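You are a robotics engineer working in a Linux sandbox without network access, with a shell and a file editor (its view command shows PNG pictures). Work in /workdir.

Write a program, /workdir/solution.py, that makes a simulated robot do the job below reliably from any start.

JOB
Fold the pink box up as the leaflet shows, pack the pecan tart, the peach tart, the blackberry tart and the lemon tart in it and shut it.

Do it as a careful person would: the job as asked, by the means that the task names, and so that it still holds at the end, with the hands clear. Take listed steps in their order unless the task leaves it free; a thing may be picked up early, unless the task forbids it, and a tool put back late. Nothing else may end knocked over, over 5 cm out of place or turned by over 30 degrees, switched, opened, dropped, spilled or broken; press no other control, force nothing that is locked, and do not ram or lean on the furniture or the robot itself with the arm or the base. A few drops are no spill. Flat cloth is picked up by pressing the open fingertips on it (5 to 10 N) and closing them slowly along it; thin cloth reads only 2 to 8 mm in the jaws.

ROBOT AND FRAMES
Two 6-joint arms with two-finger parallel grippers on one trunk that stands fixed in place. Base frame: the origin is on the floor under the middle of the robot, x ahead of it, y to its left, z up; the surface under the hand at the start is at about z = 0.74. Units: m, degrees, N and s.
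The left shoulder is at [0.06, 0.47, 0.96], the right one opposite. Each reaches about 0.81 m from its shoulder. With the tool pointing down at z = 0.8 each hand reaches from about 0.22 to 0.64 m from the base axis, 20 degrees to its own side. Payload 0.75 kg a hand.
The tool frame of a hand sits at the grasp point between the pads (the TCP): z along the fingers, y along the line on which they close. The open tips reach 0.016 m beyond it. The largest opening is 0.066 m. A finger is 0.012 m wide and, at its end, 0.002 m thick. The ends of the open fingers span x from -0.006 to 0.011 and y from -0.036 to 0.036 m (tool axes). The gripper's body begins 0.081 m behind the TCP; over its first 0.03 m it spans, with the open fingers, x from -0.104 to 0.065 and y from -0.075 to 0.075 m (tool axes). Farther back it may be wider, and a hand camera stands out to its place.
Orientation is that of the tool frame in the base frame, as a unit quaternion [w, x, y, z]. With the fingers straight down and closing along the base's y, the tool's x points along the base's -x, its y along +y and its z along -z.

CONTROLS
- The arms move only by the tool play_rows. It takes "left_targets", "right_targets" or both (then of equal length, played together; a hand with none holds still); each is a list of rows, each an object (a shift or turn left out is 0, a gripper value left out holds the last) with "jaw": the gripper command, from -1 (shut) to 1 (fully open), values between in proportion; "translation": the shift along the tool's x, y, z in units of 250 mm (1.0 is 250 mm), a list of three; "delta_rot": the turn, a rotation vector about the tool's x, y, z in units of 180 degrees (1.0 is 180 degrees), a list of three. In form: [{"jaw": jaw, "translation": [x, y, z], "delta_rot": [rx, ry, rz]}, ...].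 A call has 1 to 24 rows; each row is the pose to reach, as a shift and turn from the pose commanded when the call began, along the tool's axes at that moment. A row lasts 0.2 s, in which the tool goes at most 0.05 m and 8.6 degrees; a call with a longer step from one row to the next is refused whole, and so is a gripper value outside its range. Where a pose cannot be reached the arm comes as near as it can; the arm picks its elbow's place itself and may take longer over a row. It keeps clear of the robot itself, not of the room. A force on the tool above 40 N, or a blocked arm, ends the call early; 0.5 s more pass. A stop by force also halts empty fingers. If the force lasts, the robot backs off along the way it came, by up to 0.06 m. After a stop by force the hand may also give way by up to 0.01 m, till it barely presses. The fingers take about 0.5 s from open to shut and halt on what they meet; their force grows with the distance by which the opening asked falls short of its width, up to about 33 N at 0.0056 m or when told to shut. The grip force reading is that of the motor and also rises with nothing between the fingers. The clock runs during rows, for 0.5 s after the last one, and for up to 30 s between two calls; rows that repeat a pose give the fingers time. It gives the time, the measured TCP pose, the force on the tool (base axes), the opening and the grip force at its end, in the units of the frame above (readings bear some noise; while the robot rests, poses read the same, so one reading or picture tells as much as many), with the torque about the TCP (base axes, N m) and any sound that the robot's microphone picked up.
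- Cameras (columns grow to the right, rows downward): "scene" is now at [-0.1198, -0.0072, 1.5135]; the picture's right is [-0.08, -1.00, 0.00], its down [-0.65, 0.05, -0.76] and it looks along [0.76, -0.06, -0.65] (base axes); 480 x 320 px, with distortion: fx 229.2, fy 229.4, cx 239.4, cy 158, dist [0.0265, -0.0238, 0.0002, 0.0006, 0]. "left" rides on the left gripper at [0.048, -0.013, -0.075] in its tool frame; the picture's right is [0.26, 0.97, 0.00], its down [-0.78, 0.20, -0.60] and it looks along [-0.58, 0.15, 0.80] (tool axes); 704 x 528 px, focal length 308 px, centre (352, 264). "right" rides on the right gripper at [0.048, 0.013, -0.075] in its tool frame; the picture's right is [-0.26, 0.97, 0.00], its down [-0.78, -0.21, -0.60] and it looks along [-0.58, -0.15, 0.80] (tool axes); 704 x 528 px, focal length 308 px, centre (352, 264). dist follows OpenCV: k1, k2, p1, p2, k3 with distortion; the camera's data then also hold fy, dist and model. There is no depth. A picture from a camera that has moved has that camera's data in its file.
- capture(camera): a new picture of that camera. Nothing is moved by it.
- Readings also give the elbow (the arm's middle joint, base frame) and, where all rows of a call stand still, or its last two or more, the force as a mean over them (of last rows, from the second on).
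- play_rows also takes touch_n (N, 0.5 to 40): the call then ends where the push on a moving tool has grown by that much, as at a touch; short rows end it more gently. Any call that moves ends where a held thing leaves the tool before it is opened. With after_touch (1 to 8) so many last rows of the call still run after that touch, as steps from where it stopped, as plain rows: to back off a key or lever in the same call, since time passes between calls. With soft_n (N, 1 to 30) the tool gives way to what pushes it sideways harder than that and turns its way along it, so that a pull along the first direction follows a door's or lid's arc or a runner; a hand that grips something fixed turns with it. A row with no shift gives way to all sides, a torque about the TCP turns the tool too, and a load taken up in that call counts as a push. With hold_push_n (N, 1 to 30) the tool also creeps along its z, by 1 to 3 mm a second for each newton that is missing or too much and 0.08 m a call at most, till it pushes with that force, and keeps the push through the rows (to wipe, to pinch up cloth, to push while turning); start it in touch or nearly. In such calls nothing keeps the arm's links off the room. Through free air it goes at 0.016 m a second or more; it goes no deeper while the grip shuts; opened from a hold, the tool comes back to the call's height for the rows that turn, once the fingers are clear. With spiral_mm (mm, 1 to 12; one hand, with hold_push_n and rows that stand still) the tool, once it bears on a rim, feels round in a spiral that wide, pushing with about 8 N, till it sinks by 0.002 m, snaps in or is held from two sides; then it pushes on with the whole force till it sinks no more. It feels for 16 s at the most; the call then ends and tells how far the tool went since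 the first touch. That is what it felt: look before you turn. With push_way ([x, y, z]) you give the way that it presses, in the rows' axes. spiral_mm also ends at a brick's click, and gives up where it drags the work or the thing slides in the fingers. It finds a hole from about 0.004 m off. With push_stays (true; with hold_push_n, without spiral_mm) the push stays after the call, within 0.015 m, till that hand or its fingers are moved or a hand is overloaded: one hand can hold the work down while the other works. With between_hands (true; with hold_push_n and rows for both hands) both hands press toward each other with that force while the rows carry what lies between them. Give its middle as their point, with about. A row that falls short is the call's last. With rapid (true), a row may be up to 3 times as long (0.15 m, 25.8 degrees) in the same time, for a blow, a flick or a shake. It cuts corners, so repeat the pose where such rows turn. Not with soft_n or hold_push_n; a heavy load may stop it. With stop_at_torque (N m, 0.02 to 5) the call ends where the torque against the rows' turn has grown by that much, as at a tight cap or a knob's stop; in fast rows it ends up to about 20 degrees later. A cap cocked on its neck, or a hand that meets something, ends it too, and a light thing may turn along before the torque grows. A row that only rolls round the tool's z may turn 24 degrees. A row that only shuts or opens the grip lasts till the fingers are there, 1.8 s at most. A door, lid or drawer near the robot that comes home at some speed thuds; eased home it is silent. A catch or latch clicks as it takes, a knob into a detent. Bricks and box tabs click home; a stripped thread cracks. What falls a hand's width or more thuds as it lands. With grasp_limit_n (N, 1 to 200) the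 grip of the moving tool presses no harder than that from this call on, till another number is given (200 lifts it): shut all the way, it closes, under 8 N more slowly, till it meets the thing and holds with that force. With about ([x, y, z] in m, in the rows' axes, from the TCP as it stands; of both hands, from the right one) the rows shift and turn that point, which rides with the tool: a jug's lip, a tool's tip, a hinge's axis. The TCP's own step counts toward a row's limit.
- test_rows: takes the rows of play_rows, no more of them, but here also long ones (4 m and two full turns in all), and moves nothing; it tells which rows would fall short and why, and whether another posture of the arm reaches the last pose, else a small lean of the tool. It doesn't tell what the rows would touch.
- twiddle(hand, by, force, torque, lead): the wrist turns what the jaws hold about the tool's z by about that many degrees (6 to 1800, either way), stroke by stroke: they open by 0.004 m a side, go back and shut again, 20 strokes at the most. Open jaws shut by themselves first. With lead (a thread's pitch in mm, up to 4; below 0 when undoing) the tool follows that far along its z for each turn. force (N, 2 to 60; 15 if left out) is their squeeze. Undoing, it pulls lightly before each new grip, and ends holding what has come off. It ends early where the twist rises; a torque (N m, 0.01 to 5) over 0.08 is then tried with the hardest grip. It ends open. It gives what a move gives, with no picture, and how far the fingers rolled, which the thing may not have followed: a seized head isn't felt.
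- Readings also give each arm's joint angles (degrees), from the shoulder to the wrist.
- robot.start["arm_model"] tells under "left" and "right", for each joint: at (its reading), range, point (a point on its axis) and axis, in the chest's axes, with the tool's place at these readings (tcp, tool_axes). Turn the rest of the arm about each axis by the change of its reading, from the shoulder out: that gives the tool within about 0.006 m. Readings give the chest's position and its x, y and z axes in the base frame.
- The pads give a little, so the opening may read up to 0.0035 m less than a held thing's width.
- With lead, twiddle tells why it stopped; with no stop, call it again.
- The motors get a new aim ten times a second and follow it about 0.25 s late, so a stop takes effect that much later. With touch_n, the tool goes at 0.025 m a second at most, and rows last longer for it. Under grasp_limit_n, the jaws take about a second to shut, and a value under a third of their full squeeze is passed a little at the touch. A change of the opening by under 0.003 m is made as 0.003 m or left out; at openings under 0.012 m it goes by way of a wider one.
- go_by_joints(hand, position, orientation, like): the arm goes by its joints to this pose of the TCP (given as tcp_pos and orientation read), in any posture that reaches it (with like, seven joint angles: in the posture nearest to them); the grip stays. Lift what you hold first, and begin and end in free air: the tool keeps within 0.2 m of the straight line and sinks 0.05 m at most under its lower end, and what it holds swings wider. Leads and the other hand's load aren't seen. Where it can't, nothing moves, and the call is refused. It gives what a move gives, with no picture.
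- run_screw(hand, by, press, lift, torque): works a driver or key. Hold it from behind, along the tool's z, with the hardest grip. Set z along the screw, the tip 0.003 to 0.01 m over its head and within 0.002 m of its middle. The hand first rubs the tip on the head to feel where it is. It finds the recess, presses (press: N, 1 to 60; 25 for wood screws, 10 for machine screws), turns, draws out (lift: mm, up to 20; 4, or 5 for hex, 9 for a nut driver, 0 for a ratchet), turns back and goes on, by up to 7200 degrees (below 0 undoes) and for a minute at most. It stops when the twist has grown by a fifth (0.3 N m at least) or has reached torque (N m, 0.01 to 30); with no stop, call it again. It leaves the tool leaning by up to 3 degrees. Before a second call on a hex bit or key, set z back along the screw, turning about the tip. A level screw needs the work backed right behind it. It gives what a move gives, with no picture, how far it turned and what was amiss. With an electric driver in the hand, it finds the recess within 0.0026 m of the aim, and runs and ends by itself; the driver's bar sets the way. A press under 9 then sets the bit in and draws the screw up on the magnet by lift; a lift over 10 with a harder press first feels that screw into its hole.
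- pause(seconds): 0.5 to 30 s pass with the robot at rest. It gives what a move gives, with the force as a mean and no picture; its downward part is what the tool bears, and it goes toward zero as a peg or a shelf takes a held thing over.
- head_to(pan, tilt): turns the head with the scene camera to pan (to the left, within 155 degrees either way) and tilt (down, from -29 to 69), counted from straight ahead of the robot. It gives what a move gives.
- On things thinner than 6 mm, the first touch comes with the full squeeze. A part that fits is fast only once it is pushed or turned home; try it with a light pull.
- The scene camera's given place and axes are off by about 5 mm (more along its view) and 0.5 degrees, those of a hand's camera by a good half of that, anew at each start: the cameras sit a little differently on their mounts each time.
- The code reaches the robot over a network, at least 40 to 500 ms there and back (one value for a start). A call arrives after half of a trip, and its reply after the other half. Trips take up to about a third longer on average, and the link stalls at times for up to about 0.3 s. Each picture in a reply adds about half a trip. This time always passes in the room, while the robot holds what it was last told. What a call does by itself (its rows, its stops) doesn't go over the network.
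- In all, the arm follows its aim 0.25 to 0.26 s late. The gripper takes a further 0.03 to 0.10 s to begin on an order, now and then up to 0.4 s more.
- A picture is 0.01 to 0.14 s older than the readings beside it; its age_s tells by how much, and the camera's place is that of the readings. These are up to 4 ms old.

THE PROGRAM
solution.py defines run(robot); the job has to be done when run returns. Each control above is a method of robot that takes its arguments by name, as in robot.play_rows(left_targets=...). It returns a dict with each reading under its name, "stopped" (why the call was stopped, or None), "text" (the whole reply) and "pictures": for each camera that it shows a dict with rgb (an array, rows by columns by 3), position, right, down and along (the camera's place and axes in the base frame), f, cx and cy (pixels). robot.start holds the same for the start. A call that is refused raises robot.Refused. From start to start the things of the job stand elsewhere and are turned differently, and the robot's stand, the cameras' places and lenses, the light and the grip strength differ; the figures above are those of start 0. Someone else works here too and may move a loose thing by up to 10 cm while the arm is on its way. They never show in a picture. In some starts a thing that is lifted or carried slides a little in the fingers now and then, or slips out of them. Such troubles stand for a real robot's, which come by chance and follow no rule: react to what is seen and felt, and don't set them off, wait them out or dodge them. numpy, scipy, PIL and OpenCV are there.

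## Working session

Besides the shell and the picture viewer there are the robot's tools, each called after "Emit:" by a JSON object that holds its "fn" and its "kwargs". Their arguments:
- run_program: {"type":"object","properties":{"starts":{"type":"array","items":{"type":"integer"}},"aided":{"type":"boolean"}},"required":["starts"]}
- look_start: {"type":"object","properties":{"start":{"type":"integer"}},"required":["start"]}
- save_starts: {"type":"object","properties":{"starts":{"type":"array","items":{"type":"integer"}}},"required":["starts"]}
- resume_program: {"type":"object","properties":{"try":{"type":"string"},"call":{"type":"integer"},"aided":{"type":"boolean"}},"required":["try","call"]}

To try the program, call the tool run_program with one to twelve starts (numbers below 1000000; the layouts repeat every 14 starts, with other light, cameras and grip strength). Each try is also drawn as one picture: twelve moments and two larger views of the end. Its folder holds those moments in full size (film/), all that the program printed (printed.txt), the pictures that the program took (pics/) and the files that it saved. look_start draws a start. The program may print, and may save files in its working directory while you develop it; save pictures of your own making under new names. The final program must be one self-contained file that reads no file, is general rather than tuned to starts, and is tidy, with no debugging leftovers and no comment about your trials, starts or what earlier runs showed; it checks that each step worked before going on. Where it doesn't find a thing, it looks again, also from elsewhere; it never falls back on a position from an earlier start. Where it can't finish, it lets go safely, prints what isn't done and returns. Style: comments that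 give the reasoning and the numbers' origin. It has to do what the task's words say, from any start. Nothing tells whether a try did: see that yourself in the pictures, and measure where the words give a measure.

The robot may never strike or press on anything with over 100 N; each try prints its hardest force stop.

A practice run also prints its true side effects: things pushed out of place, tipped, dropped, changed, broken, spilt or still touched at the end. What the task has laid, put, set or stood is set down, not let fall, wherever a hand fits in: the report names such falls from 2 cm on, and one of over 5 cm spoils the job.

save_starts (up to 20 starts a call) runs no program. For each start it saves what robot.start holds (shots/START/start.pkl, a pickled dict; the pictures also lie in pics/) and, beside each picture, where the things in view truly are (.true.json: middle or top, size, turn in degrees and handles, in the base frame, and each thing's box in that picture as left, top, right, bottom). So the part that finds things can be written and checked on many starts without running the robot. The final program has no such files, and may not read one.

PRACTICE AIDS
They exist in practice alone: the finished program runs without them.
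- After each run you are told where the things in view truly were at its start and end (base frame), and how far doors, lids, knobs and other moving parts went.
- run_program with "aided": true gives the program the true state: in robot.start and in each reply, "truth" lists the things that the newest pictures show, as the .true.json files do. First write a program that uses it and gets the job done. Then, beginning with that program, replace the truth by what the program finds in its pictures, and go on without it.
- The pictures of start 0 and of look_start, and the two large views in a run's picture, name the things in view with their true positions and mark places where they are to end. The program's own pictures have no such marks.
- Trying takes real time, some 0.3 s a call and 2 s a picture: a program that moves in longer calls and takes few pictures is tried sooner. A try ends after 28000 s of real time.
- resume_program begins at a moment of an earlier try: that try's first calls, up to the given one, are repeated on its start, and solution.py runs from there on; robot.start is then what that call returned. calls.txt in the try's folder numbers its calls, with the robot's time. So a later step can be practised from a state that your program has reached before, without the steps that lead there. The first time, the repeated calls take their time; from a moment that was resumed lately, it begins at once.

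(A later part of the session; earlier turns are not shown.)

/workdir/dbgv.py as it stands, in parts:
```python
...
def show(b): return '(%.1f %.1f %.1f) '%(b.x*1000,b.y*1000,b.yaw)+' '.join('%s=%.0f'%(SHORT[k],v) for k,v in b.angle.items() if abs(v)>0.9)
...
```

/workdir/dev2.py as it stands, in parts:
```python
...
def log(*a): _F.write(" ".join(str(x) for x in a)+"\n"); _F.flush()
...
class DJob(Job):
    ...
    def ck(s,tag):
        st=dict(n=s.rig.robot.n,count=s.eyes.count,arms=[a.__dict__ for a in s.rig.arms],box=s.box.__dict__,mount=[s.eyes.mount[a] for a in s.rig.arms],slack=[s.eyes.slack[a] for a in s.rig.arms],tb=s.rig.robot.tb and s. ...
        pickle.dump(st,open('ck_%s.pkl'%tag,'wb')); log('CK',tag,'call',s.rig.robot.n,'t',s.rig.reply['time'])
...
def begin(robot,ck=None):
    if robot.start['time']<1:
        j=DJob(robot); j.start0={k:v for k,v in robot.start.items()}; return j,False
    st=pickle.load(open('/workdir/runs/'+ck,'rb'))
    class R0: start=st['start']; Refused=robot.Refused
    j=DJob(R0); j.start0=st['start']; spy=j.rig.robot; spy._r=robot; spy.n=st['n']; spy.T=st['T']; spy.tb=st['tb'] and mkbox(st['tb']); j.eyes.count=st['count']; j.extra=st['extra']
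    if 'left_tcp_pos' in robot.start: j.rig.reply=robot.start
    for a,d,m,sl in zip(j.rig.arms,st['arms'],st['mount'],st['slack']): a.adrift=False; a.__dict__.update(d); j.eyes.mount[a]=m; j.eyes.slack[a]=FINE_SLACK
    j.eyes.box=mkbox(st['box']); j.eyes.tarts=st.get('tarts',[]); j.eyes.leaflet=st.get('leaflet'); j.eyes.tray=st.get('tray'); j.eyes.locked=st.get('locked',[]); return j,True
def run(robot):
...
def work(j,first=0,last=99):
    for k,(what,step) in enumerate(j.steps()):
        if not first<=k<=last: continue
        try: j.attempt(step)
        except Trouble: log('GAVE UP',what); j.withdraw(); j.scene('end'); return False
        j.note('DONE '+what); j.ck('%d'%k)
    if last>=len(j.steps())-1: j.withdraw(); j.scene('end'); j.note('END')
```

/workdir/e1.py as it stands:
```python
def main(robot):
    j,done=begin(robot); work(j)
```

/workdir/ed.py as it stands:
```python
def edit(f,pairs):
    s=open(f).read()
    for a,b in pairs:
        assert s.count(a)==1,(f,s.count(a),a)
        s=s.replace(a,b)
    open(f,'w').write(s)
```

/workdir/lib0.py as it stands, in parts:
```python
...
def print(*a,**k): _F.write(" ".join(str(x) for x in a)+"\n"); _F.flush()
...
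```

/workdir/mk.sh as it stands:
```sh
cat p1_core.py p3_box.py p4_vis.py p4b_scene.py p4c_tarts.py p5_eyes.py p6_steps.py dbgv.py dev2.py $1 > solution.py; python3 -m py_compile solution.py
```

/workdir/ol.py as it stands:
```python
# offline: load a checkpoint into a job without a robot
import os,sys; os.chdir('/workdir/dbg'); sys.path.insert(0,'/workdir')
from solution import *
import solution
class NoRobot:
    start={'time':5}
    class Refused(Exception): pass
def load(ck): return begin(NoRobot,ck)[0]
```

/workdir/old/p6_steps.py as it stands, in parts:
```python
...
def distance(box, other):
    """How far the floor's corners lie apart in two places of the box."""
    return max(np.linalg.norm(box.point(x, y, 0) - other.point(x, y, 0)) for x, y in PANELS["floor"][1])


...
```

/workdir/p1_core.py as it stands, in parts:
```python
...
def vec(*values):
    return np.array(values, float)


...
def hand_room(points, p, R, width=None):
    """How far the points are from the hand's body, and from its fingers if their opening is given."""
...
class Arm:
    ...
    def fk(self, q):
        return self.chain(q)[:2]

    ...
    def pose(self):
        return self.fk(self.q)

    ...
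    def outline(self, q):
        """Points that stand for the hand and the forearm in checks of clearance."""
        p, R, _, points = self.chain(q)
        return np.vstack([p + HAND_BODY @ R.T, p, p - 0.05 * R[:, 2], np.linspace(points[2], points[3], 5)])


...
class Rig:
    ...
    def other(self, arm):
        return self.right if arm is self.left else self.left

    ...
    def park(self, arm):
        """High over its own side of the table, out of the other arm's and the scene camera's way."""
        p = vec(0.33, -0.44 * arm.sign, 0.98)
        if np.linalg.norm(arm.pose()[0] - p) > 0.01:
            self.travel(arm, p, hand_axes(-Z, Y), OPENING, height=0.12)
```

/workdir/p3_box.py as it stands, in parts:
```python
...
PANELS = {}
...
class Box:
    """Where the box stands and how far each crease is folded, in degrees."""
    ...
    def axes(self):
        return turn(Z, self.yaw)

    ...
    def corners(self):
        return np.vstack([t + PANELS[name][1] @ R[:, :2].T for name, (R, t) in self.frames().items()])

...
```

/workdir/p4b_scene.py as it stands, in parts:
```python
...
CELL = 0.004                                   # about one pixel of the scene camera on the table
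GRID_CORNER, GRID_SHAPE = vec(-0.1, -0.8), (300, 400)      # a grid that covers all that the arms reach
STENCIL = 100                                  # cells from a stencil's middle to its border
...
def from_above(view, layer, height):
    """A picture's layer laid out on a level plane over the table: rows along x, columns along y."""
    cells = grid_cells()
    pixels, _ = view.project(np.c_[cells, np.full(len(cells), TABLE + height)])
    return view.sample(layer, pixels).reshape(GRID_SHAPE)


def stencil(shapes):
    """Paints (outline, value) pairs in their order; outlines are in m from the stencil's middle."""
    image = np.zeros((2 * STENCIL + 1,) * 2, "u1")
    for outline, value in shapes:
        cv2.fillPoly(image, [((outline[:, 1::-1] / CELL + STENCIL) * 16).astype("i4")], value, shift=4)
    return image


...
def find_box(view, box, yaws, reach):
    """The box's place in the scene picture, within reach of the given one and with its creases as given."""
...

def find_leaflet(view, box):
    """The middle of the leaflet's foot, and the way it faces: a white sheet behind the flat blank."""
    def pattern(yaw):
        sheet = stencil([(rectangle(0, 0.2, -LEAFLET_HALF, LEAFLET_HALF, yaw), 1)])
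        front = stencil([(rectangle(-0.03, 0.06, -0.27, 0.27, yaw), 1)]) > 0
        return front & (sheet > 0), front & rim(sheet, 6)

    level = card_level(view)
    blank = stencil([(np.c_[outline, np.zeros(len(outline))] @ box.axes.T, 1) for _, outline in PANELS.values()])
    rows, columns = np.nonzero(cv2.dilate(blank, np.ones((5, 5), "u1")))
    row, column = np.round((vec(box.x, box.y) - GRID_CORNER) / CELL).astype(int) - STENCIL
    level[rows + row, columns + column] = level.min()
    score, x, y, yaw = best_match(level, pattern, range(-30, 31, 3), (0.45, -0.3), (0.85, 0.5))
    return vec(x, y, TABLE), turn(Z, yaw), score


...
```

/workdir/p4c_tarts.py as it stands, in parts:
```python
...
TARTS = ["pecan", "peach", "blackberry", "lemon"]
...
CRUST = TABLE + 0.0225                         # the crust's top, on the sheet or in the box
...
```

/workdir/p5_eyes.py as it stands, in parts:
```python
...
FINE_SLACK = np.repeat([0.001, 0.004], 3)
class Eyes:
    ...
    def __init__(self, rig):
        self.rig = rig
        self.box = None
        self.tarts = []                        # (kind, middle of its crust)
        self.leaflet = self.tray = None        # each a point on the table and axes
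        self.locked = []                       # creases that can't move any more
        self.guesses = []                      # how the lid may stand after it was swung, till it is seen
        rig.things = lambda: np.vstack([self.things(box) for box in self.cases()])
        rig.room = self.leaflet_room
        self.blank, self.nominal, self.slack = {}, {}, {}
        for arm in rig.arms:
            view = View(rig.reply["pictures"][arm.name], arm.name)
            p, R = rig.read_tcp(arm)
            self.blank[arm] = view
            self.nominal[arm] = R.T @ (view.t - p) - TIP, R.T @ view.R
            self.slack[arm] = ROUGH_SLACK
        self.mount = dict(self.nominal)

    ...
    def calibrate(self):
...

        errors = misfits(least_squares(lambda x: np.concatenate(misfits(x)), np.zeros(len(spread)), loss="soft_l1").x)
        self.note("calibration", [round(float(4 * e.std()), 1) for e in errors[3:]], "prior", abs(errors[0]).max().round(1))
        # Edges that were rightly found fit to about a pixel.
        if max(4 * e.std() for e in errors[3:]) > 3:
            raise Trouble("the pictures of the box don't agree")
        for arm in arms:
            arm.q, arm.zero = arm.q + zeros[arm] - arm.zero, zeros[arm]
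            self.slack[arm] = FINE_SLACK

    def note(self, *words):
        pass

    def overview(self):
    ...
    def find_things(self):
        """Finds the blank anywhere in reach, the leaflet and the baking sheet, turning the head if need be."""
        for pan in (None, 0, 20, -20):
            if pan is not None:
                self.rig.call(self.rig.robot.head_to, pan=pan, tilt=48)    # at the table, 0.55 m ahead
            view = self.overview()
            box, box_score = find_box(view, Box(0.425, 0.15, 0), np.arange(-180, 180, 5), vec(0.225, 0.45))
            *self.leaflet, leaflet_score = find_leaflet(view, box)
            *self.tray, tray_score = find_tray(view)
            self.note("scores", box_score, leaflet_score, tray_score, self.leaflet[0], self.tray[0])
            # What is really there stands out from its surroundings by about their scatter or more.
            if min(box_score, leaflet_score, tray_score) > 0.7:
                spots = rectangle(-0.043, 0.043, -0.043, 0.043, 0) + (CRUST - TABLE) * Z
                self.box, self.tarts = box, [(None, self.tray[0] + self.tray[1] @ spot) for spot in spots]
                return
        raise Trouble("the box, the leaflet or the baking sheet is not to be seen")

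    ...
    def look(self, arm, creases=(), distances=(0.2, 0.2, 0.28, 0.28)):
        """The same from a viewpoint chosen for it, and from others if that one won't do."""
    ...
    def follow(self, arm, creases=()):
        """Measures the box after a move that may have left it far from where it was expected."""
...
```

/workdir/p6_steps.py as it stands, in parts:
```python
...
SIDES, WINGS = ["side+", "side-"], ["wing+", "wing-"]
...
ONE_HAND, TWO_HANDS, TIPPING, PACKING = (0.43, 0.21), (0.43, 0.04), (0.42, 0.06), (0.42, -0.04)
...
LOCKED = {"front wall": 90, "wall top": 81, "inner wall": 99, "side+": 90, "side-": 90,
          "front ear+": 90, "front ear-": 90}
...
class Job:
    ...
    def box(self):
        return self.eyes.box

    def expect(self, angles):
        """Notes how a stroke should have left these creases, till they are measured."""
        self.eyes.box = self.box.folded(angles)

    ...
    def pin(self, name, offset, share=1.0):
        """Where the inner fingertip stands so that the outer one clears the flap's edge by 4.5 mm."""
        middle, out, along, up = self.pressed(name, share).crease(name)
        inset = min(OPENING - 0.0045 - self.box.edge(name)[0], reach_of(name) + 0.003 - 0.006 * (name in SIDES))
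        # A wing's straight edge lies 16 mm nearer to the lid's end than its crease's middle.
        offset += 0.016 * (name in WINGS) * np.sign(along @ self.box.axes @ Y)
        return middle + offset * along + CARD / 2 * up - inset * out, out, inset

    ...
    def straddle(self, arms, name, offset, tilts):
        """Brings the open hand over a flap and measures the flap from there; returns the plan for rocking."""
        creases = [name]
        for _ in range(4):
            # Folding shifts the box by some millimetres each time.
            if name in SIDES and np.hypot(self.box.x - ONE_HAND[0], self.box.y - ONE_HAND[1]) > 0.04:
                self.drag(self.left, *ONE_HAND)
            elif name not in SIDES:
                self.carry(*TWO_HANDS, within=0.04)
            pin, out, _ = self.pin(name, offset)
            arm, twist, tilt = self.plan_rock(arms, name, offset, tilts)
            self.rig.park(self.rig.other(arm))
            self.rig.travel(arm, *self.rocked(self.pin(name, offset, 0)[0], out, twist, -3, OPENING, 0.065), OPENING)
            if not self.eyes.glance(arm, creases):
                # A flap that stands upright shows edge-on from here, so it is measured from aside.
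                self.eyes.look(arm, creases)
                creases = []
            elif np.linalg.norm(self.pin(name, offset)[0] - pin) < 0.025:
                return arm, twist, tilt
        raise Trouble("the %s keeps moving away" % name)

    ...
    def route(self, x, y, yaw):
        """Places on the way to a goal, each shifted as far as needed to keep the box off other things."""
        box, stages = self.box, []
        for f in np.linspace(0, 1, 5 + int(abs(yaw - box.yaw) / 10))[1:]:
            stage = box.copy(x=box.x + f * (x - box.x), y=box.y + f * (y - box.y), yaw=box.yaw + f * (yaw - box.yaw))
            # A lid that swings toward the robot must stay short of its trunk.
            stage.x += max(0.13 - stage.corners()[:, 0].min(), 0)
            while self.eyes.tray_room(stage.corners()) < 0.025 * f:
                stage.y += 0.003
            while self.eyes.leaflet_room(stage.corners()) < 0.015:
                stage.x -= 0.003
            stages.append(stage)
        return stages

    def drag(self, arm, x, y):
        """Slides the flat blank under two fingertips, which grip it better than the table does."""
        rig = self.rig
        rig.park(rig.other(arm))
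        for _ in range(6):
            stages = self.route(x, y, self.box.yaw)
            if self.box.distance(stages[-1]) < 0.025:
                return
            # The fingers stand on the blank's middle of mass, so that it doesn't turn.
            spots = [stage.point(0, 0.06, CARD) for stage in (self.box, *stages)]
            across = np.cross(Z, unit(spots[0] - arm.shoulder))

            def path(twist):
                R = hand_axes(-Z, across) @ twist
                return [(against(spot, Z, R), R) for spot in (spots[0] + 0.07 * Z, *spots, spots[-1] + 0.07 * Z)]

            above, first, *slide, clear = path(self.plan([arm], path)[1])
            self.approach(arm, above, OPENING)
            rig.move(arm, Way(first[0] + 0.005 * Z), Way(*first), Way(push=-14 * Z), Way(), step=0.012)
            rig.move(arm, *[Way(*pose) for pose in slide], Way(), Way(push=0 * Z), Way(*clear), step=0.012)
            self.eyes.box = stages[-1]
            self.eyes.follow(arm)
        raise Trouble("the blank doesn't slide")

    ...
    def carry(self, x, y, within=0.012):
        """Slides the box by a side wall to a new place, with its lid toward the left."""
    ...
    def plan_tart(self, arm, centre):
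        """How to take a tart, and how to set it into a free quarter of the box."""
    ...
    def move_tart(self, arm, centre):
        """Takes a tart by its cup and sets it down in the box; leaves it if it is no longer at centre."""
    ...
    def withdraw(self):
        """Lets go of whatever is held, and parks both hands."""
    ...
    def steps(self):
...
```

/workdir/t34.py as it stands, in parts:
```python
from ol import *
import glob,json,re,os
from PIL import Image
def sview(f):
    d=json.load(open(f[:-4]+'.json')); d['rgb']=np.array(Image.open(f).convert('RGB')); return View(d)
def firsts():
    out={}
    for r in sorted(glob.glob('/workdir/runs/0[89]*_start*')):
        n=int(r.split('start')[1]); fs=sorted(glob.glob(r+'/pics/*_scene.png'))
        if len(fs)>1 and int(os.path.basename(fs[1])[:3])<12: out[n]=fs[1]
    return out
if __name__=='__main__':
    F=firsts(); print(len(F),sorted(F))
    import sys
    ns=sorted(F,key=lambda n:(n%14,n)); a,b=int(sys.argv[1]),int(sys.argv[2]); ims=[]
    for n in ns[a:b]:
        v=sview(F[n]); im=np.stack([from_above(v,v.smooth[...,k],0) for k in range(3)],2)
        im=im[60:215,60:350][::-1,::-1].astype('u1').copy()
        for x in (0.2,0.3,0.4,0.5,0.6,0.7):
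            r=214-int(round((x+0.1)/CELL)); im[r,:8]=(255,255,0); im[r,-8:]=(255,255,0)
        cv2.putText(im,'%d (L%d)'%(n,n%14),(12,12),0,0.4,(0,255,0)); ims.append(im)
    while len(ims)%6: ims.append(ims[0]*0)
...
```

```bash
cd /workdir && cat > t35.py <<'E'
from t34 import *
def profile(view,box):
    colours=np.log([from_above(view,view.smooth[...,k]+12,0) for k in range(3)])[:,:,150:330]
    step=abs(colours[:,3:]-colours[:,:-3]).max(0)
    bare=from_above(view,view.light,0)
    return np.percentile(step,35,axis=1), (np.arange(len(step))+1.5)*CELL+GRID_CORNER[0]
F=firsts()
for n in sorted(F,key=lambda n:(n%14,n)):
    v=sview(F[n]); p,x=profile(v,None); m=(x>0.19)&(x<0.5); p,x=p[m],x[m]
    k=np.nonzero(p>0.2)[0]; 
    e=x[k[-1]] if len(k) else 0
    print('%3d L%2d best %.3f (%.2f) last>0.2 %.3f  beyond %.2f'%(n,n%14,x[p.argmax()],p.max(),e,p[x>max(e,0.22)+0.015].max()),end=' | ' if sorted(F,key=lambda n:(n%14,n)).index(n)%2==0 else '\n')
E
python3 t35.py
```

```text
  0 L 0 best 0.242 (1.45) last>0.2 0.246  beyond 0.06 |  28 L 0 best 0.238 (1.22) last>0.2 0.242  beyond 0.05
 42 L 0 best 0.238 (1.12) last>0.2 0.246  beyond 0.06 |  56 L 0 best 0.246 (1.39) last>0.2 0.254  beyond 0.07
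 70 L 0 best 0.238 (1.14) last>0.2 0.242  beyond 0.04 |  84 L 0 best 0.238 (1.23) last>0.2 0.246  beyond 0.05
  1 L 1 best 0.298 (1.32) last>0.2 0.306  beyond 0.04 |  15 L 1 best 0.286 (1.29) last>0.2 0.294  beyond 0.04
 29 L 1 best 0.302 (1.35) last>0.2 0.306  beyond 0.03 |  43 L 1 best 0.286 (0.79) last>0.2 0.290  beyond 0.04
 57 L 1 best 0.294 (1.15) last>0.2 0.298  beyond 0.04 |  71 L 1 best 0.302 (1.31) last>0.2 0.310  beyond 0.03
 85 L 1 best 0.286 (1.13) last>0.2 0.290  beyond 0.04 |   2 L 2 best 0.242 (1.26) last>0.2 0.246  beyond 0.05
 30 L 2 best 0.246 (1.19) last>0.2 0.254  beyond 0.04 |  44 L 2 best 0.242 (1.15) last>0.2 0.250  beyond 0.04
 58 L 2 best 0.258 (1.23) last>0.2 0.262  beyond 0.04 |  72 L 2 best 0.246 (1.19) last>0.2 0.254  beyond 0.02
100 L 2 best 0.250 (1.22) last>0.2 0.258  beyond 0.03 |   3 L 3 best 0.298 (1.19) last>0.2 0.302  beyond 0.04
 17 L 3 best 0.286 (0.96) last>0.2 0.290  beyond 0.03 |  31 L 3 best 0.298 (1.13) last>0.2 0.306  beyond 0.03
 45 L 3 best 0.294 (1.32) last>0.2 0.298  beyond 0.04 |  59 L 3 best 0.290 (1.17) last>0.2 0.298  beyond 0.03
 73 L 3 best 0.290 (1.31) last>0.2 0.298  beyond 0.03 | 101 L 3 best 0.298 (1.13) last>0.2 0.306  beyond 0.03
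  4 L 4 best 0.250 (1.31) last>0.2 0.258  beyond 0.04 |  32 L 4 best 0.254 (1.31) last>0.2 0.258  beyond 0.04
 46 L 4 best 0.246 (1.09) last>0.2 0.254  beyond 0.04 |  60 L 4 best 0.246 (1.32) last>0.2 0.250  beyond 0.04
 74 L 4 best 0.246 (1.34) last>0.2 0.250  beyond 0.04 | 102 L 4 best 0.254 (1.18) last>0.2 0.258  beyond 0.04
 19 L 5 best 0.250 (1.27) last>0.2 0.254  beyond 0.05 |  33 L 5 best 0.246 (1.31) last>0.2 0.250  beyond 0.05
 47 L 5 best 0.242 (1.37) last>0.2 0.250  beyond 0.05 |  61 L 5 best 0.250 (1.32) last>0.2 0.254  beyond 0.05
 75 L 5 best 0.234 (1.20) last>0.2 0.238  beyond 0.05 | 103 L 5 best 0.246 (1.39) last>0.2 0.254  beyond 0.04
 20 L 6 best 0.226 (0.22) last>0.2 0.226  beyond 0.06 |  34 L 6 best 0.214 (0.20) last>0.2 0.214  beyond 0.04
 48 L 6 best 0.230 (0.20) last>0.2 0.230  beyond 0.05 |  62 L 6 best 0.218 (0.22) last>0.2 0.218  beyond 0.07
 76 L 6 best 0.218 (0.20) last>0.2 0.000  beyond 0.04 | 104 L 6 best 0.218 (0.20) last>0.2 0.222  beyond 0.06
  7 L 7 best 0.238 (1.10) last>0.2 0.246  beyond 0.04 |  35 L 7 best 0.234 (1.05) last>0.2 0.238  beyond 0.04
 49 L 7 best 0.242 (1.08) last>0.2 0.250  beyond 0.03 |  63 L 7 best 0.238 (1.23) last>0.2 0.242  beyond 0.03
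 77 L 7 best 0.254 (0.88) last>0.2 0.258  beyond 0.03 | 105 L 7 best 0.242 (1.05) last>0.2 0.250  beyond 0.03
 36 L 8 best 0.258 (1.39) last>0.2 0.266  beyond 0.07 |  50 L 8 best 0.242 (1.08) last>0.2 0.246  beyond 0.07
 64 L 8 best 0.242 (1.17) last>0.2 0.250  beyond 0.07 |  78 L 8 best 0.250 (1.12) last>0.2 0.254  beyond 0.06
106 L 8 best 0.242 (1.44) last>0.2 0.246  beyond 0.08 |  23 L 9 best 0.294 (1.30) last>0.2 0.298  beyond 0.05
 37 L 9 best 0.278 (1.26) last>0.2 0.286  beyond 0.06 |  51 L 9 best 0.298 (1.26) last>0.2 0.306  beyond 0.06
 65 L 9 best 0.290 (1.17) last>0.2 0.298  beyond 0.05 |  79 L 9 best 0.302 (1.33) last>0.2 0.306  beyond 0.05
107 L 9 best 0.286 (1.23) last>0.2 0.294  beyond 0.05 |  24 L10 best 0.222 (0.77) last>0.2 0.282  beyond 0.06
 38 L10 best 0.234 (0.84) last>0.2 0.294  beyond 0.06 |  52 L10 best 0.210 (0.72) last>0.2 0.274  beyond 0.05
 66 L10 best 0.222 (0.60) last>0.2 0.230  beyond 0.19 | 108 L10 best 0.230 (0.73) last>0.2 0.290  beyond 0.05
 25 L11 best 0.238 (1.38) last>0.2 0.246  beyond 0.05 |  39 L11 best 0.246 (1.21) last>0.2 0.250  beyond 0.05
 53 L11 best 0.242 (1.50) last>0.2 0.250  beyond 0.06 |  67 L11 best 0.238 (1.49) last>0.2 0.242  beyond 0.06
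 81 L11 best 0.246 (1.11) last>0.2 0.254  beyond 0.05 | 109 L11 best 0.226 (1.21) last>0.2 0.234  beyond 0.06
 12 L12 best 0.330 (1.48) last>0.2 0.338  beyond 0.03 |  40 L12 best 0.342 (1.23) last>0.2 0.354  beyond 0.03
 54 L12 best 0.350 (1.51) last>0.2 0.354  beyond 0.05 |  68 L12 best 0.342 (1.24) last>0.2 0.350  beyond 0.04
 82 L12 best 0.350 (1.53) last>0.2 0.358  beyond 0.05 | 110 L12 best 0.338 (1.34) last>0.2 0.346  beyond 0.04
 13 L13 best 0.210 (0.24) last>0.2 0.214  beyond 0.05 |  41 L13 best 0.226 (0.26) last>0.2 0.230  beyond 0.05
 55 L13 best 0.230 (0.28) last>0.2 0.230  beyond 0.05 |  69 L13 best 0.222 (0.35) last>0.2 0.226  beyond 0.06
111 L13 best 0.210 (0.28) last>0.2 0.214  beyond 0.05 | 
```

```bash
cd /workdir && python3 - <<'E'
from ed import edit
edit('p4b_scene.py',[('''def find_leaflet(view, box):''','''def under_blank(box):
    """The rows and columns of the cells that the flat blank covers, and of two more all round."""
    blank = stencil([(np.c_[outline, np.zeros(len(outline))] @ box.axes.T, 1) for _, outline in PANELS.values()])
    rows, columns = np.nonzero(cv2.dilate(blank, np.ones((5, 5), "u1")))
    row, column = np.round((vec(box.x, box.y) - GRID_CORNER) / CELL).astype(int) - STENCIL
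    return rows + row, columns + column


def find_brink(view, box):
    """How far ahead the table's near edge runs; the robot's own plate hides one nearer than 0.22 m."""
    light = from_above(view, view.light, 0)
    light[under_blank(box)] = np.nan
    # From y = -0.3 to 0.5, the light changes by 0.6 or more across the edge, and by under 0.1 on the top.
    step = np.nanmedian(abs(light[3:] - light[:-3])[:, 125:325], axis=1)
    x = GRID_CORNER[0] + CELL * np.arange(len(step))
    return x[(step > 0.2) & (x < 0.45)].max(initial=0.22)


def find_leaflet(view, box):'''),
('''    blank = stencil([(np.c_[outline, np.zeros(len(outline))] @ box.axes.T, 1) for _, outline in PANELS.values()])
    rows, columns = np.nonzero(cv2.dilate(blank, np.ones((5, 5), "u1")))
    row, column = np.round((vec(box.x, box.y) - GRID_CORNER) / CELL).astype(int) - STENCIL
    level[rows + row, columns + column] = level.min()
''','''    level[under_blank(box)] = level.min()
''')])
edit('p5_eyes.py',[('''        self.locked = []                       # creases''','''        self.brink = None                      # the x of the table's near edge
        self.locked = []                       # creases'''),
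('''            self.slack[arm] = FINE_SLACK

''','''            self.slack[arm] = FINE_SLACK
        self.brink += self.box.x - box.x       # the scene camera errs alike for both
        self.note("brink", self.brink, self.box.x - box.x)

'''),
('''                self.box, self.tarts = box, [(None, self.tray[0] + self.tray[1] @ spot) for spot in spots]
''','''                self.box, self.tarts = box, [(None, self.tray[0] + self.tray[1] @ spot) for spot in spots]
                self.brink = find_brink(view, box)
''')])
edit('p6_steps.py',[('''            # A lid that swings toward the robot must stay short of its trunk.
            stage.x += max(0.13 - stage.corners()[:, 0].min(), 0)
''','''            # A lid that swings toward the robot must stay short of its trunk, and the floor on the table.
            stage.x += max(0.13 - stage.corners()[:, 0].min(), self.eyes.brink + 0.11 - stage.x, 0)
'''),
('''        creases = [name]
        for _ in range(4):
            # Folding shifts the box by some millimetres each time.
            if name in SIDES and np.hypot(self.box.x - ONE_HAND[0], self.box.y - ONE_HAND[1]) > 0.04:
                self.drag(self.left, *ONE_HAND)
            elif name not in SIDES:
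                self.carry(*TWO_HANDS, within=0.04)
''','''        def backed_by_table():
            # A press on card that juts out over the table's edge would tip the box off it.
            return self.pin(name, offset)[0][0] > self.eyes.brink + 0.015

        creases = [name]
        for _ in range(4):
            # Folding shifts the box by some millimetres each time.
            if name in SIDES:
                self.drag(self.left, *ONE_HAND, within=0.04 if backed_by_table() else 0.02)
            else:
                self.carry(*TWO_HANDS, within=0.04 if backed_by_table() else 0.012)
'''),
('''            elif np.linalg.norm(self.pin(name, offset)[0] - pin) < 0.025:''','''            elif backed_by_table() and np.linalg.norm(self.pin(name, offset)[0] - pin) < 0.025:'''),
('''    def drag(self, arm, x, y):
        """Slides the flat blank under two fingertips, which grip it better than the table does."""
        rig = self.rig
        rig.park(rig.other(arm))
        for _ in range(6):
            stages = self.route(x, y, self.box.yaw)
            if self.box.distance(stages[-1]) < 0.025:
                return
''','''    def drag(self, arm, x, y, within):
        """Slides the flat blank under two fingertips, which grip it better than the table does."""
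        rig = self.rig
        for _ in range(6):
            stages = self.route(x, y, self.box.yaw)
            if self.box.distance(stages[-1]) < within:
                return
            rig.park(rig.other(arm))
'''),
('''            self.eyes.box = stages[-1]
            self.eyes.follow(arm)
''','''            self.eyes.box, within = stages[-1], min(within, 0.025)     # the fingers slip by up to a fifth
            self.eyes.follow(arm)
''')])
edit('dev2.py',[("locked=s.eyes.locked)","locked=s.eyes.locked,brink=s.eyes.brink)"),("j.eyes.locked=st.get('locked',[]);","j.eyes.locked=st.get('locked',[]); j.eyes.brink=st.get('brink',0.25);")])
E
sh mk.sh e1.py; cat > t35.py <<'E'
from t34 import *
F=firsts()
TB={0:(.462,.066,5),1:(.434,.19,-159),2:(.366,.053,-15),3:(.469,.258,24),4:(.392,.07,-31),5:(.477,.072,-9),6:(.468,.009,6),7:(.421,.044,46),8:(.445,.049,1),9:(.473,.034,7),10:(.419,.103,18),11:(.437,.082,-7),12:(.474,.147,179),13:(.35,.053,4)}
for L in range(14):
    o=[]
    for n in sorted(F):
        if n%14!=L: continue
        v=sview(F[n]); b=Box(*TB[L]); b,_=find_box(v,b,[b.yaw],0.04); e=find_brink(v,b)
        light = from_above(v, v.light, 0); light[under_blank(b)] = np.nan
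        step = np.nanmedian(abs(light[3:] - light[:-3])[:, 125:325], axis=1); x = GRID_CORNER[0] + CELL * np.arange(len(step))
        o.append('%.0f>%.0f(%.1f,%.2f)'%(e*1000,(e+TB[L][0]-b.x)*1000,step[abs(x-e)<0.015].max(),step[(x>e+0.015)&(x<0.45)].max()))
    print(L,' '.join(o))
E
python3 t35.py
```

```text
0 240>246(1.1,0.06) 240>242(0.9,0.06) 244>246(1.0,0.05) 248>242(1.1,0.06) 236>246(1.0,0.05) 240>246(1.1,0.06)
1 300>294(1.2,0.05) 288>298(1.1,0.04) 300>294(1.1,0.03) 288>298(0.9,0.04) 292>290(1.1,0.04) 304>294(1.2,0.04) 288>298(1.2,0.04)
2 240>242(1.0,0.08) 248>242(1.0,0.07) 244>246(1.0,0.06) 256>242(1.0,0.07) 248>246(1.0,0.06) 252>246(1.0,0.06)
3 296>293(1.1,0.05) 288>305(1.1,0.04) 300>297(0.9,0.03) 292>293(1.2,0.05) 292>297(1.0,0.04) 292>297(1.3,0.04) 300>297(1.1,0.03)
4 252>244(1.0,0.06) 252>240(1.1,0.05) 248>244(1.0,0.06) 244>240(1.0,0.06) 244>244(1.1,0.06) 252>244(1.0,0.05)
5 248>245(1.1,0.05) 244>245(1.1,0.06) 244>249(1.1,0.06) 248>241(1.0,0.06) 236>249(1.0,0.05) 248>245(1.1,0.05)
6 220>216(0.1,0.06) 220>224(0.1,0.05) 220>216(0.1,0.05) 220>224(0.1,0.06) 220>232(0.1,0.05) 220>228(0.1,0.06)
7 240>249(1.2,0.06) 236>241(1.2,0.05) 244>245(1.2,0.05) 240>249(1.3,0.06) 256>241(1.1,0.05) 244>245(1.1,0.05)
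8 260>241(1.1,0.06) 244>245(0.9,0.05) 244>241(1.0,0.05) 248>245(1.0,0.05) 244>245(1.1,0.07)
9 296>297(1.1,0.06) 280>301(1.1,0.06) 300>293(0.9,0.04) 292>297(0.9,0.06) 300>293(1.1,0.05) 292>297(1.0,0.05)
10 296>295(1.1,0.04) 308>291(1.2,0.05) 288>295(1.0,0.04) 292>291(1.2,0.05) 304>295(1.2,0.06)
11 244>249(1.1,0.05) 248>245(1.0,0.05) 244>245(1.2,0.05) 236>245(1.2,0.06) 248>245(1.0,0.04) 228>249(1.1,0.08)
12 332>346(1.1,0.04) 348>346(0.9,0.04) 348>342(1.0,0.04) 344>346(0.9,0.04) 352>346(1.1,0.04) 340>342(0.9,0.04)
13 220>226(0.1,0.09) 220>214(0.1,0.07) 220>210(0.2,0.07) 220>218(0.2,0.08) 220>230(0.1,0.07)
```

```bash
cd /workdir && python3 - <<'E'
from ed import edit
edit('p6_steps.py',[('''            if name in SIDES:
                self.drag(self.left, *ONE_HAND, within=0.04 if backed_by_table() else 0.02)
            else:
                self.carry(*TWO_HANDS, within=0.04 if backed_by_table() else 0.012)
''','''            if name not in SIDES:
                self.carry(*TWO_HANDS, within=0.04 if backed_by_table() else 0.012)
            elif not backed_by_table() or np.hypot(self.box.x - ONE_HAND[0], self.box.y - ONE_HAND[1]) > 0.04:
                self.drag(self.left, *ONE_HAND)
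'''),
('''    def drag(self, arm, x, y, within):
        """Slides the flat blank under two fingertips, which grip it better than the table does."""
        rig = self.rig
        for _ in range(6):
            stages = self.route(x, y, self.box.yaw)
            if self.box.distance(stages[-1]) < within:
                return
            rig.park(rig.other(arm))
''','''    def drag(self, arm, x, y):
        """Slides the flat blank under two fingertips, which grip it better than the table does."""
        rig = self.rig
        rig.park(rig.other(arm))
        for _ in range(6):
            stages = self.route(x, y, self.box.yaw)
            if self.box.distance(stages[-1]) < 0.025:
                return
'''),
('''            self.eyes.box, within = stages[-1], min(within, 0.025)     # the fingers slip by up to a fifth
''','''            self.eyes.box = stages[-1]
''')])
E
sh mk.sh e1.py
cat > dry2.py <<'E'
# dry planning from a checkpoint, with the table's edge and the box's placing error varied
from ol import *
import sys,traceback
from multiprocessing import Pool
def dry(a):
    ck,brink,dx=a
    j=load(ck); rig,eyes=j.rig,j.eyes; eyes.brink=brink; out=[]; worst={}; j.note=lambda *a:None
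    def play(plans,**o):
        who='<'.join(f.name for f in traceback.extract_stack()[-4:-1][::-1])
        for a,rows in plans.items():
            ot=rig.other(a); oo=ot.outline(ot.q)
            for q,w,_ in rows:
                pts=a.outline(q); p,R=a.fk(q)
                d=dict(leaf=rig.room(pts),plate=np.maximum(pts[:,0]-0.19,pts[:,2]-0.86).min(),other=min(hand_room(oo,p,R,w),hand_room(pts,*ot.pose(),0)))
                for k,v in d.items():
                    if v<0.002: worst[k,who]=min(worst.get((k,who),1),v)
            a.q,a.width,a.push=rows[-1]; rig.clicks=1
    rig.play=play; rig.anchor=lambda a:None; rig.settle=lambda a,**k:None; rig.where=lambda a:a.pose(); rig.force=lambda a:10
    def gap(a):
        f=traceback.extract_stack()[-2]
        if f.name=='grip': return 0.008 if traceback.extract_stack()[-3].name=='tip_back' else 0.002
        return {'pinch':0.058,'move_tart':0.042}.get(f.name,a.width)
    rig.gap=gap
    def glance(a,c=()):
        eyes.guesses=[]
        for k in c:
            if k.startswith(('side','wing')) and 60<eyes.box.angle[k]<86: eyes.box.angle[k]=86 if k[0]=='s' else 92
        return True
    eyes.glance=glance; eyes.tarts_hidden=lambda:True
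    route=j.route
    def r2(x,y,yaw):
        st=route(x,y,yaw); st[-1].x+=dx; return st
    j.route=r2
    pinch=j.pinch
    def p2(arm,tw,most,name,off):
        out.append('%s:%d'%(name,most)); pinch(arm,tw,most,name,off); j.nxt=(name,46)
    j.pinch=p2; st0=j.straddle; j.nxt=None
    def s2(*a):
        if j.nxt: eyes.box.angle[j.nxt[0]]=j.nxt[1]; j.nxt=None
        return st0(*a)
    j.straddle=s2
    tarts=[(k,c) for k,(_,c) in zip(TARTS,eyes.tarts)]
    eyes.spot_tarts=lambda a,m,r:list(eyes.tarts)
    def pack():
        eyes.tarts=list(tarts); rig.park(j.left)
        for k,c in tarts:
            eyes.look(j.right); _,put,_=j.plan_tart(j.right,c); j.move_tart(j.right,c); eyes.tarts.append((k,vec(*(put[0]-0.005*put[1][:,2])[:2],CRUST)))
    j.pack=pack
    for what,step in j.steps()[1:]:
        try: step()
        except Trouble as e:
            out.append('FAIL %s: %s @%s %s'%(what,e,' '.join(f.name for f in traceback.extract_tb(e.__traceback__)[1:]),show(eyes.box)[:30]))
            if 'set the' in what: break
            if what.startswith('lock'): j.expect(LOCKED); eyes.locked=list(LOCKED)
            j.withdraw()
        out.append('[%.0f]'%(eyes.box.x*1000))
    return '%s %.3f %+.3f: %s\n    %s'%(ck[4:12],brink,dx,' '.join(out),' '.join('%s:%s=%.0f'%(*k,v*1000) for k,v in worst.items()))
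if __name__=='__main__':
    for r in Pool(2).imap(dry,[(c,b,d) for c in ('098_start54/ck_0.pkl','098_start82/ck_0.pkl') for b,d in ((0.25,0),(0.346,0),(0.35,0.012),(0.35,0.025),(0.395,0))]): print(r,flush=True)
E
time python3 dry2.py
```

```text
start54/ 0.250 +0.000: side+:42 side-:42 [430] [430] [430] [430] [420] wing+:42 wing-:42 flap:42 [420] [420] [420] [420]
    
start54/ 0.346 +0.000: side+:42 side-:42 [456] [456] [456] [456] [456] wing+:42 wing-:42 flap:42 [456] [456] [456] [456]
    
start54/ 0.350 +0.012: side+:42 side-:42 [472] [472] [472] [472] [472] wing+:42 wing-:42 flap:42 [472] [472] [472] [472]
    
start54/ 0.350 +0.025: side+:42 side-:42 [485] [485] [485] [485] [485] wing+:42 wing-:42 flap:42 [485] [485] [485] [485]
    
start54/ 0.395 +0.000: side+:42 side-:42 [505] [505] [505] [505] [505] wing+:42 wing-:42 flap:42 [505] [505] FAIL pack the tarts: no way to get a tart into the box @pack plan_tart (505.0 -40.0 0.0) S+=90 S-=90  [505] [505]
    
start82/ 0.250 +0.000: side+:42 side-:42 [430] [430] [430] [430] [420] wing+:42 wing-:42 flap:42 [420] [420] [420] [420]
    
start82/ 0.346 +0.000: side+:42 side-:42 [456] [456] [456] [456] [456] wing+:42 wing-:42 flap:42 [456] [456] [456] [456]
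    
start82/ 0.350 +0.012: side+:42 side-:42 [472] [472] [472] [472] [472] wing+:42 wing-:42 flap:42 [472] [472] [472] [472]
    
start82/ 0.350 +0.025: side+:42 side-:42 [485] [485] [485] [485] [485] wing+:42 wing-:42 flap:42 [485] [485] [485] [485]
    
start82/ 0.395 +0.000: side+:42 side-:42 [505] [505] [505] [505] [505] wing+:42 wing-:42 flap:42 [505] [505] FAIL pack the tarts: no way to get a tart into the box @pack plan_tart (505.0 -40.0 0.0) S+=90 S-=90  [505] [505]
    
real	1m20.763s
user	2m38.309s
sys	0m0.251s
```

```bash
cd /workdir && python3 - <<'E'
from ed import edit
edit('p6_steps.py',[('''self.eyes.brink + 0.11 - stage.x, 0)''','''self.eyes.brink + 0.085 - stage.x, 0)'''),
('''        creases = [name]
        for _ in range(4):
            # Folding shifts the box by some millimetres each time.
            if name not in SIDES:
                self.carry(*TWO_HANDS, within=0.04 if backed_by_table() else 0.012)
            elif not backed_by_table() or np.hypot(self.box.x - ONE_HAND[0], self.box.y - ONE_HAND[1]) > 0.04:
                self.drag(self.left, *ONE_HAND)
''','''        creases, (x, y) = [name], ONE_HAND if name in SIDES else TWO_HANDS
        x = max(x, self.eyes.brink + 0.11)
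        for _ in range(4):
            # Folding shifts the box by some millimetres each time.
            if name not in SIDES:
                self.carry(x, y, within=0.04 if backed_by_table() else 0.012)
            elif not backed_by_table() or np.hypot(self.box.x - x, self.box.y - y) > 0.04:
                self.drag(self.left, x, y)
''')])
E
sh mk.sh e1.py; sed -n '/def straddle/,/def touch_down/p' p6_steps.py; time python3 dry2.py
```

```text
    def straddle(self, arms, name, offset, tilts):
        """Brings the open hand over a flap and measures the flap from there; returns the plan for rocking."""
        def backed_by_table():
            # A press on card that juts out over the table's edge would tip the box off it.
            return self.pin(name, offset)[0][0] > self.eyes.brink + 0.015

        creases, (x, y) = [name], ONE_HAND if name in SIDES else TWO_HANDS
        x = max(x, self.eyes.brink + 0.11)
        for _ in range(4):
            # Folding shifts the box by some millimetres each time.
            if name not in SIDES:
                self.carry(x, y, within=0.04 if backed_by_table() else 0.012)
            elif not backed_by_table() or np.hypot(self.box.x - x, self.box.y - y) > 0.04:
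                self.drag(self.left, x, y)
            pin, out, _ = self.pin(name, offset)
            arm, twist, tilt = self.plan_rock(arms, name, offset, tilts)
            self.rig.park(self.rig.other(arm))
            self.rig.travel(arm, *self.rocked(self.pin(name, offset, 0)[0], out, twist, -3, OPENING, 0.065), OPENING)
            if not self.eyes.glance(arm, creases):
                # A flap that stands upright shows edge-on from here, so it is measured from aside.
                self.eyes.look(arm, creases)
                creases = []
            elif backed_by_table() and np.linalg.norm(self.pin(name, offset)[0] - pin) < 0.025:
                return arm, twist, tilt
        raise Trouble("the %s keeps moving away" % name)

    def touch_down(self, arm, twist, name, offset, tilt, press, squeeze):
start54/ 0.250 +0.000: side+:42 side-:42 [430] [430] [430] [430] [420] wing+:42 wing-:42 flap:42 [420] [420] [420] [420]
    
start54/ 0.346 +0.000: side+:42 side-:42 [456] [431] [431] [431] [431] wing+:42 wing-:42 flap:42 [431] [431] [431] [431]
    
start54/ 0.350 +0.012: side+:42 side-:42 [472] [447] [447] [447] [447] wing+:42 wing-:42 flap:42 [447] [447] [447] [447]
    
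start54/ 0.350 +0.025: side+:42 side-:42 [485] [460] [460] [460] [460] wing+:42 wing-:42 flap:42 [460] [460] [460] [460]
    
start54/ 0.395 +0.000: side+:42 side-:42 [505] [480] [480] [480] [480] wing+:42 wing-:42 flap:42 [480] [480] [480] [480]
    
start82/ 0.250 +0.000: side+:42 side-:42 [430] [430] [430] [430] [420] wing+:42 wing-:42 flap:42 [420] [420] [420] [420]
    
start82/ 0.346 +0.000: side+:42 side-:42 [456] [431] [431] [431] [431] wing+:42 wing-:42 flap:42 [431] [431] [431] [431]
    
start82/ 0.350 +0.012: side+:42 side-:42 [472] [447] [447] [447] [447] wing+:42 wing-:42 flap:42 [447] [447] [447] [447]
    
start82/ 0.350 +0.025: side+:42 side-:42 [485] [460] [460] [460] [460] wing+:42 wing-:42 flap:42 [460] [460] [460] [460]
    
start82/ 0.395 +0.000: side+:42 side-:42 [505] [480] [480] [480] [480] wing+:42 wing-:42 flap:42 [480] [480] [480] [480]
    
real	1m24.516s
user	2m46.508s
sys	0m0.219s
```

```bash
cd /workdir && cat > e6.py <<'E'
_find_tray=find_tray; _skip=[0]
def find_tray(view):
    a,b,s=_find_tray(view)
    if _skip[0]>0: _skip[0]-=1; log('tray score (withheld)',s); s=0
    return a,b,s
def main(robot):
    j,done=begin(robot); tb=j.rig.robot.tb
    if tb is None or abs(tb.yaw)<170: _skip[0]=1+int(abs(robot.start['left_tcp_pos'][1])*1e4)%3
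    work(j)
E
sh mk.sh e6.py
```

```text
(no output)
```

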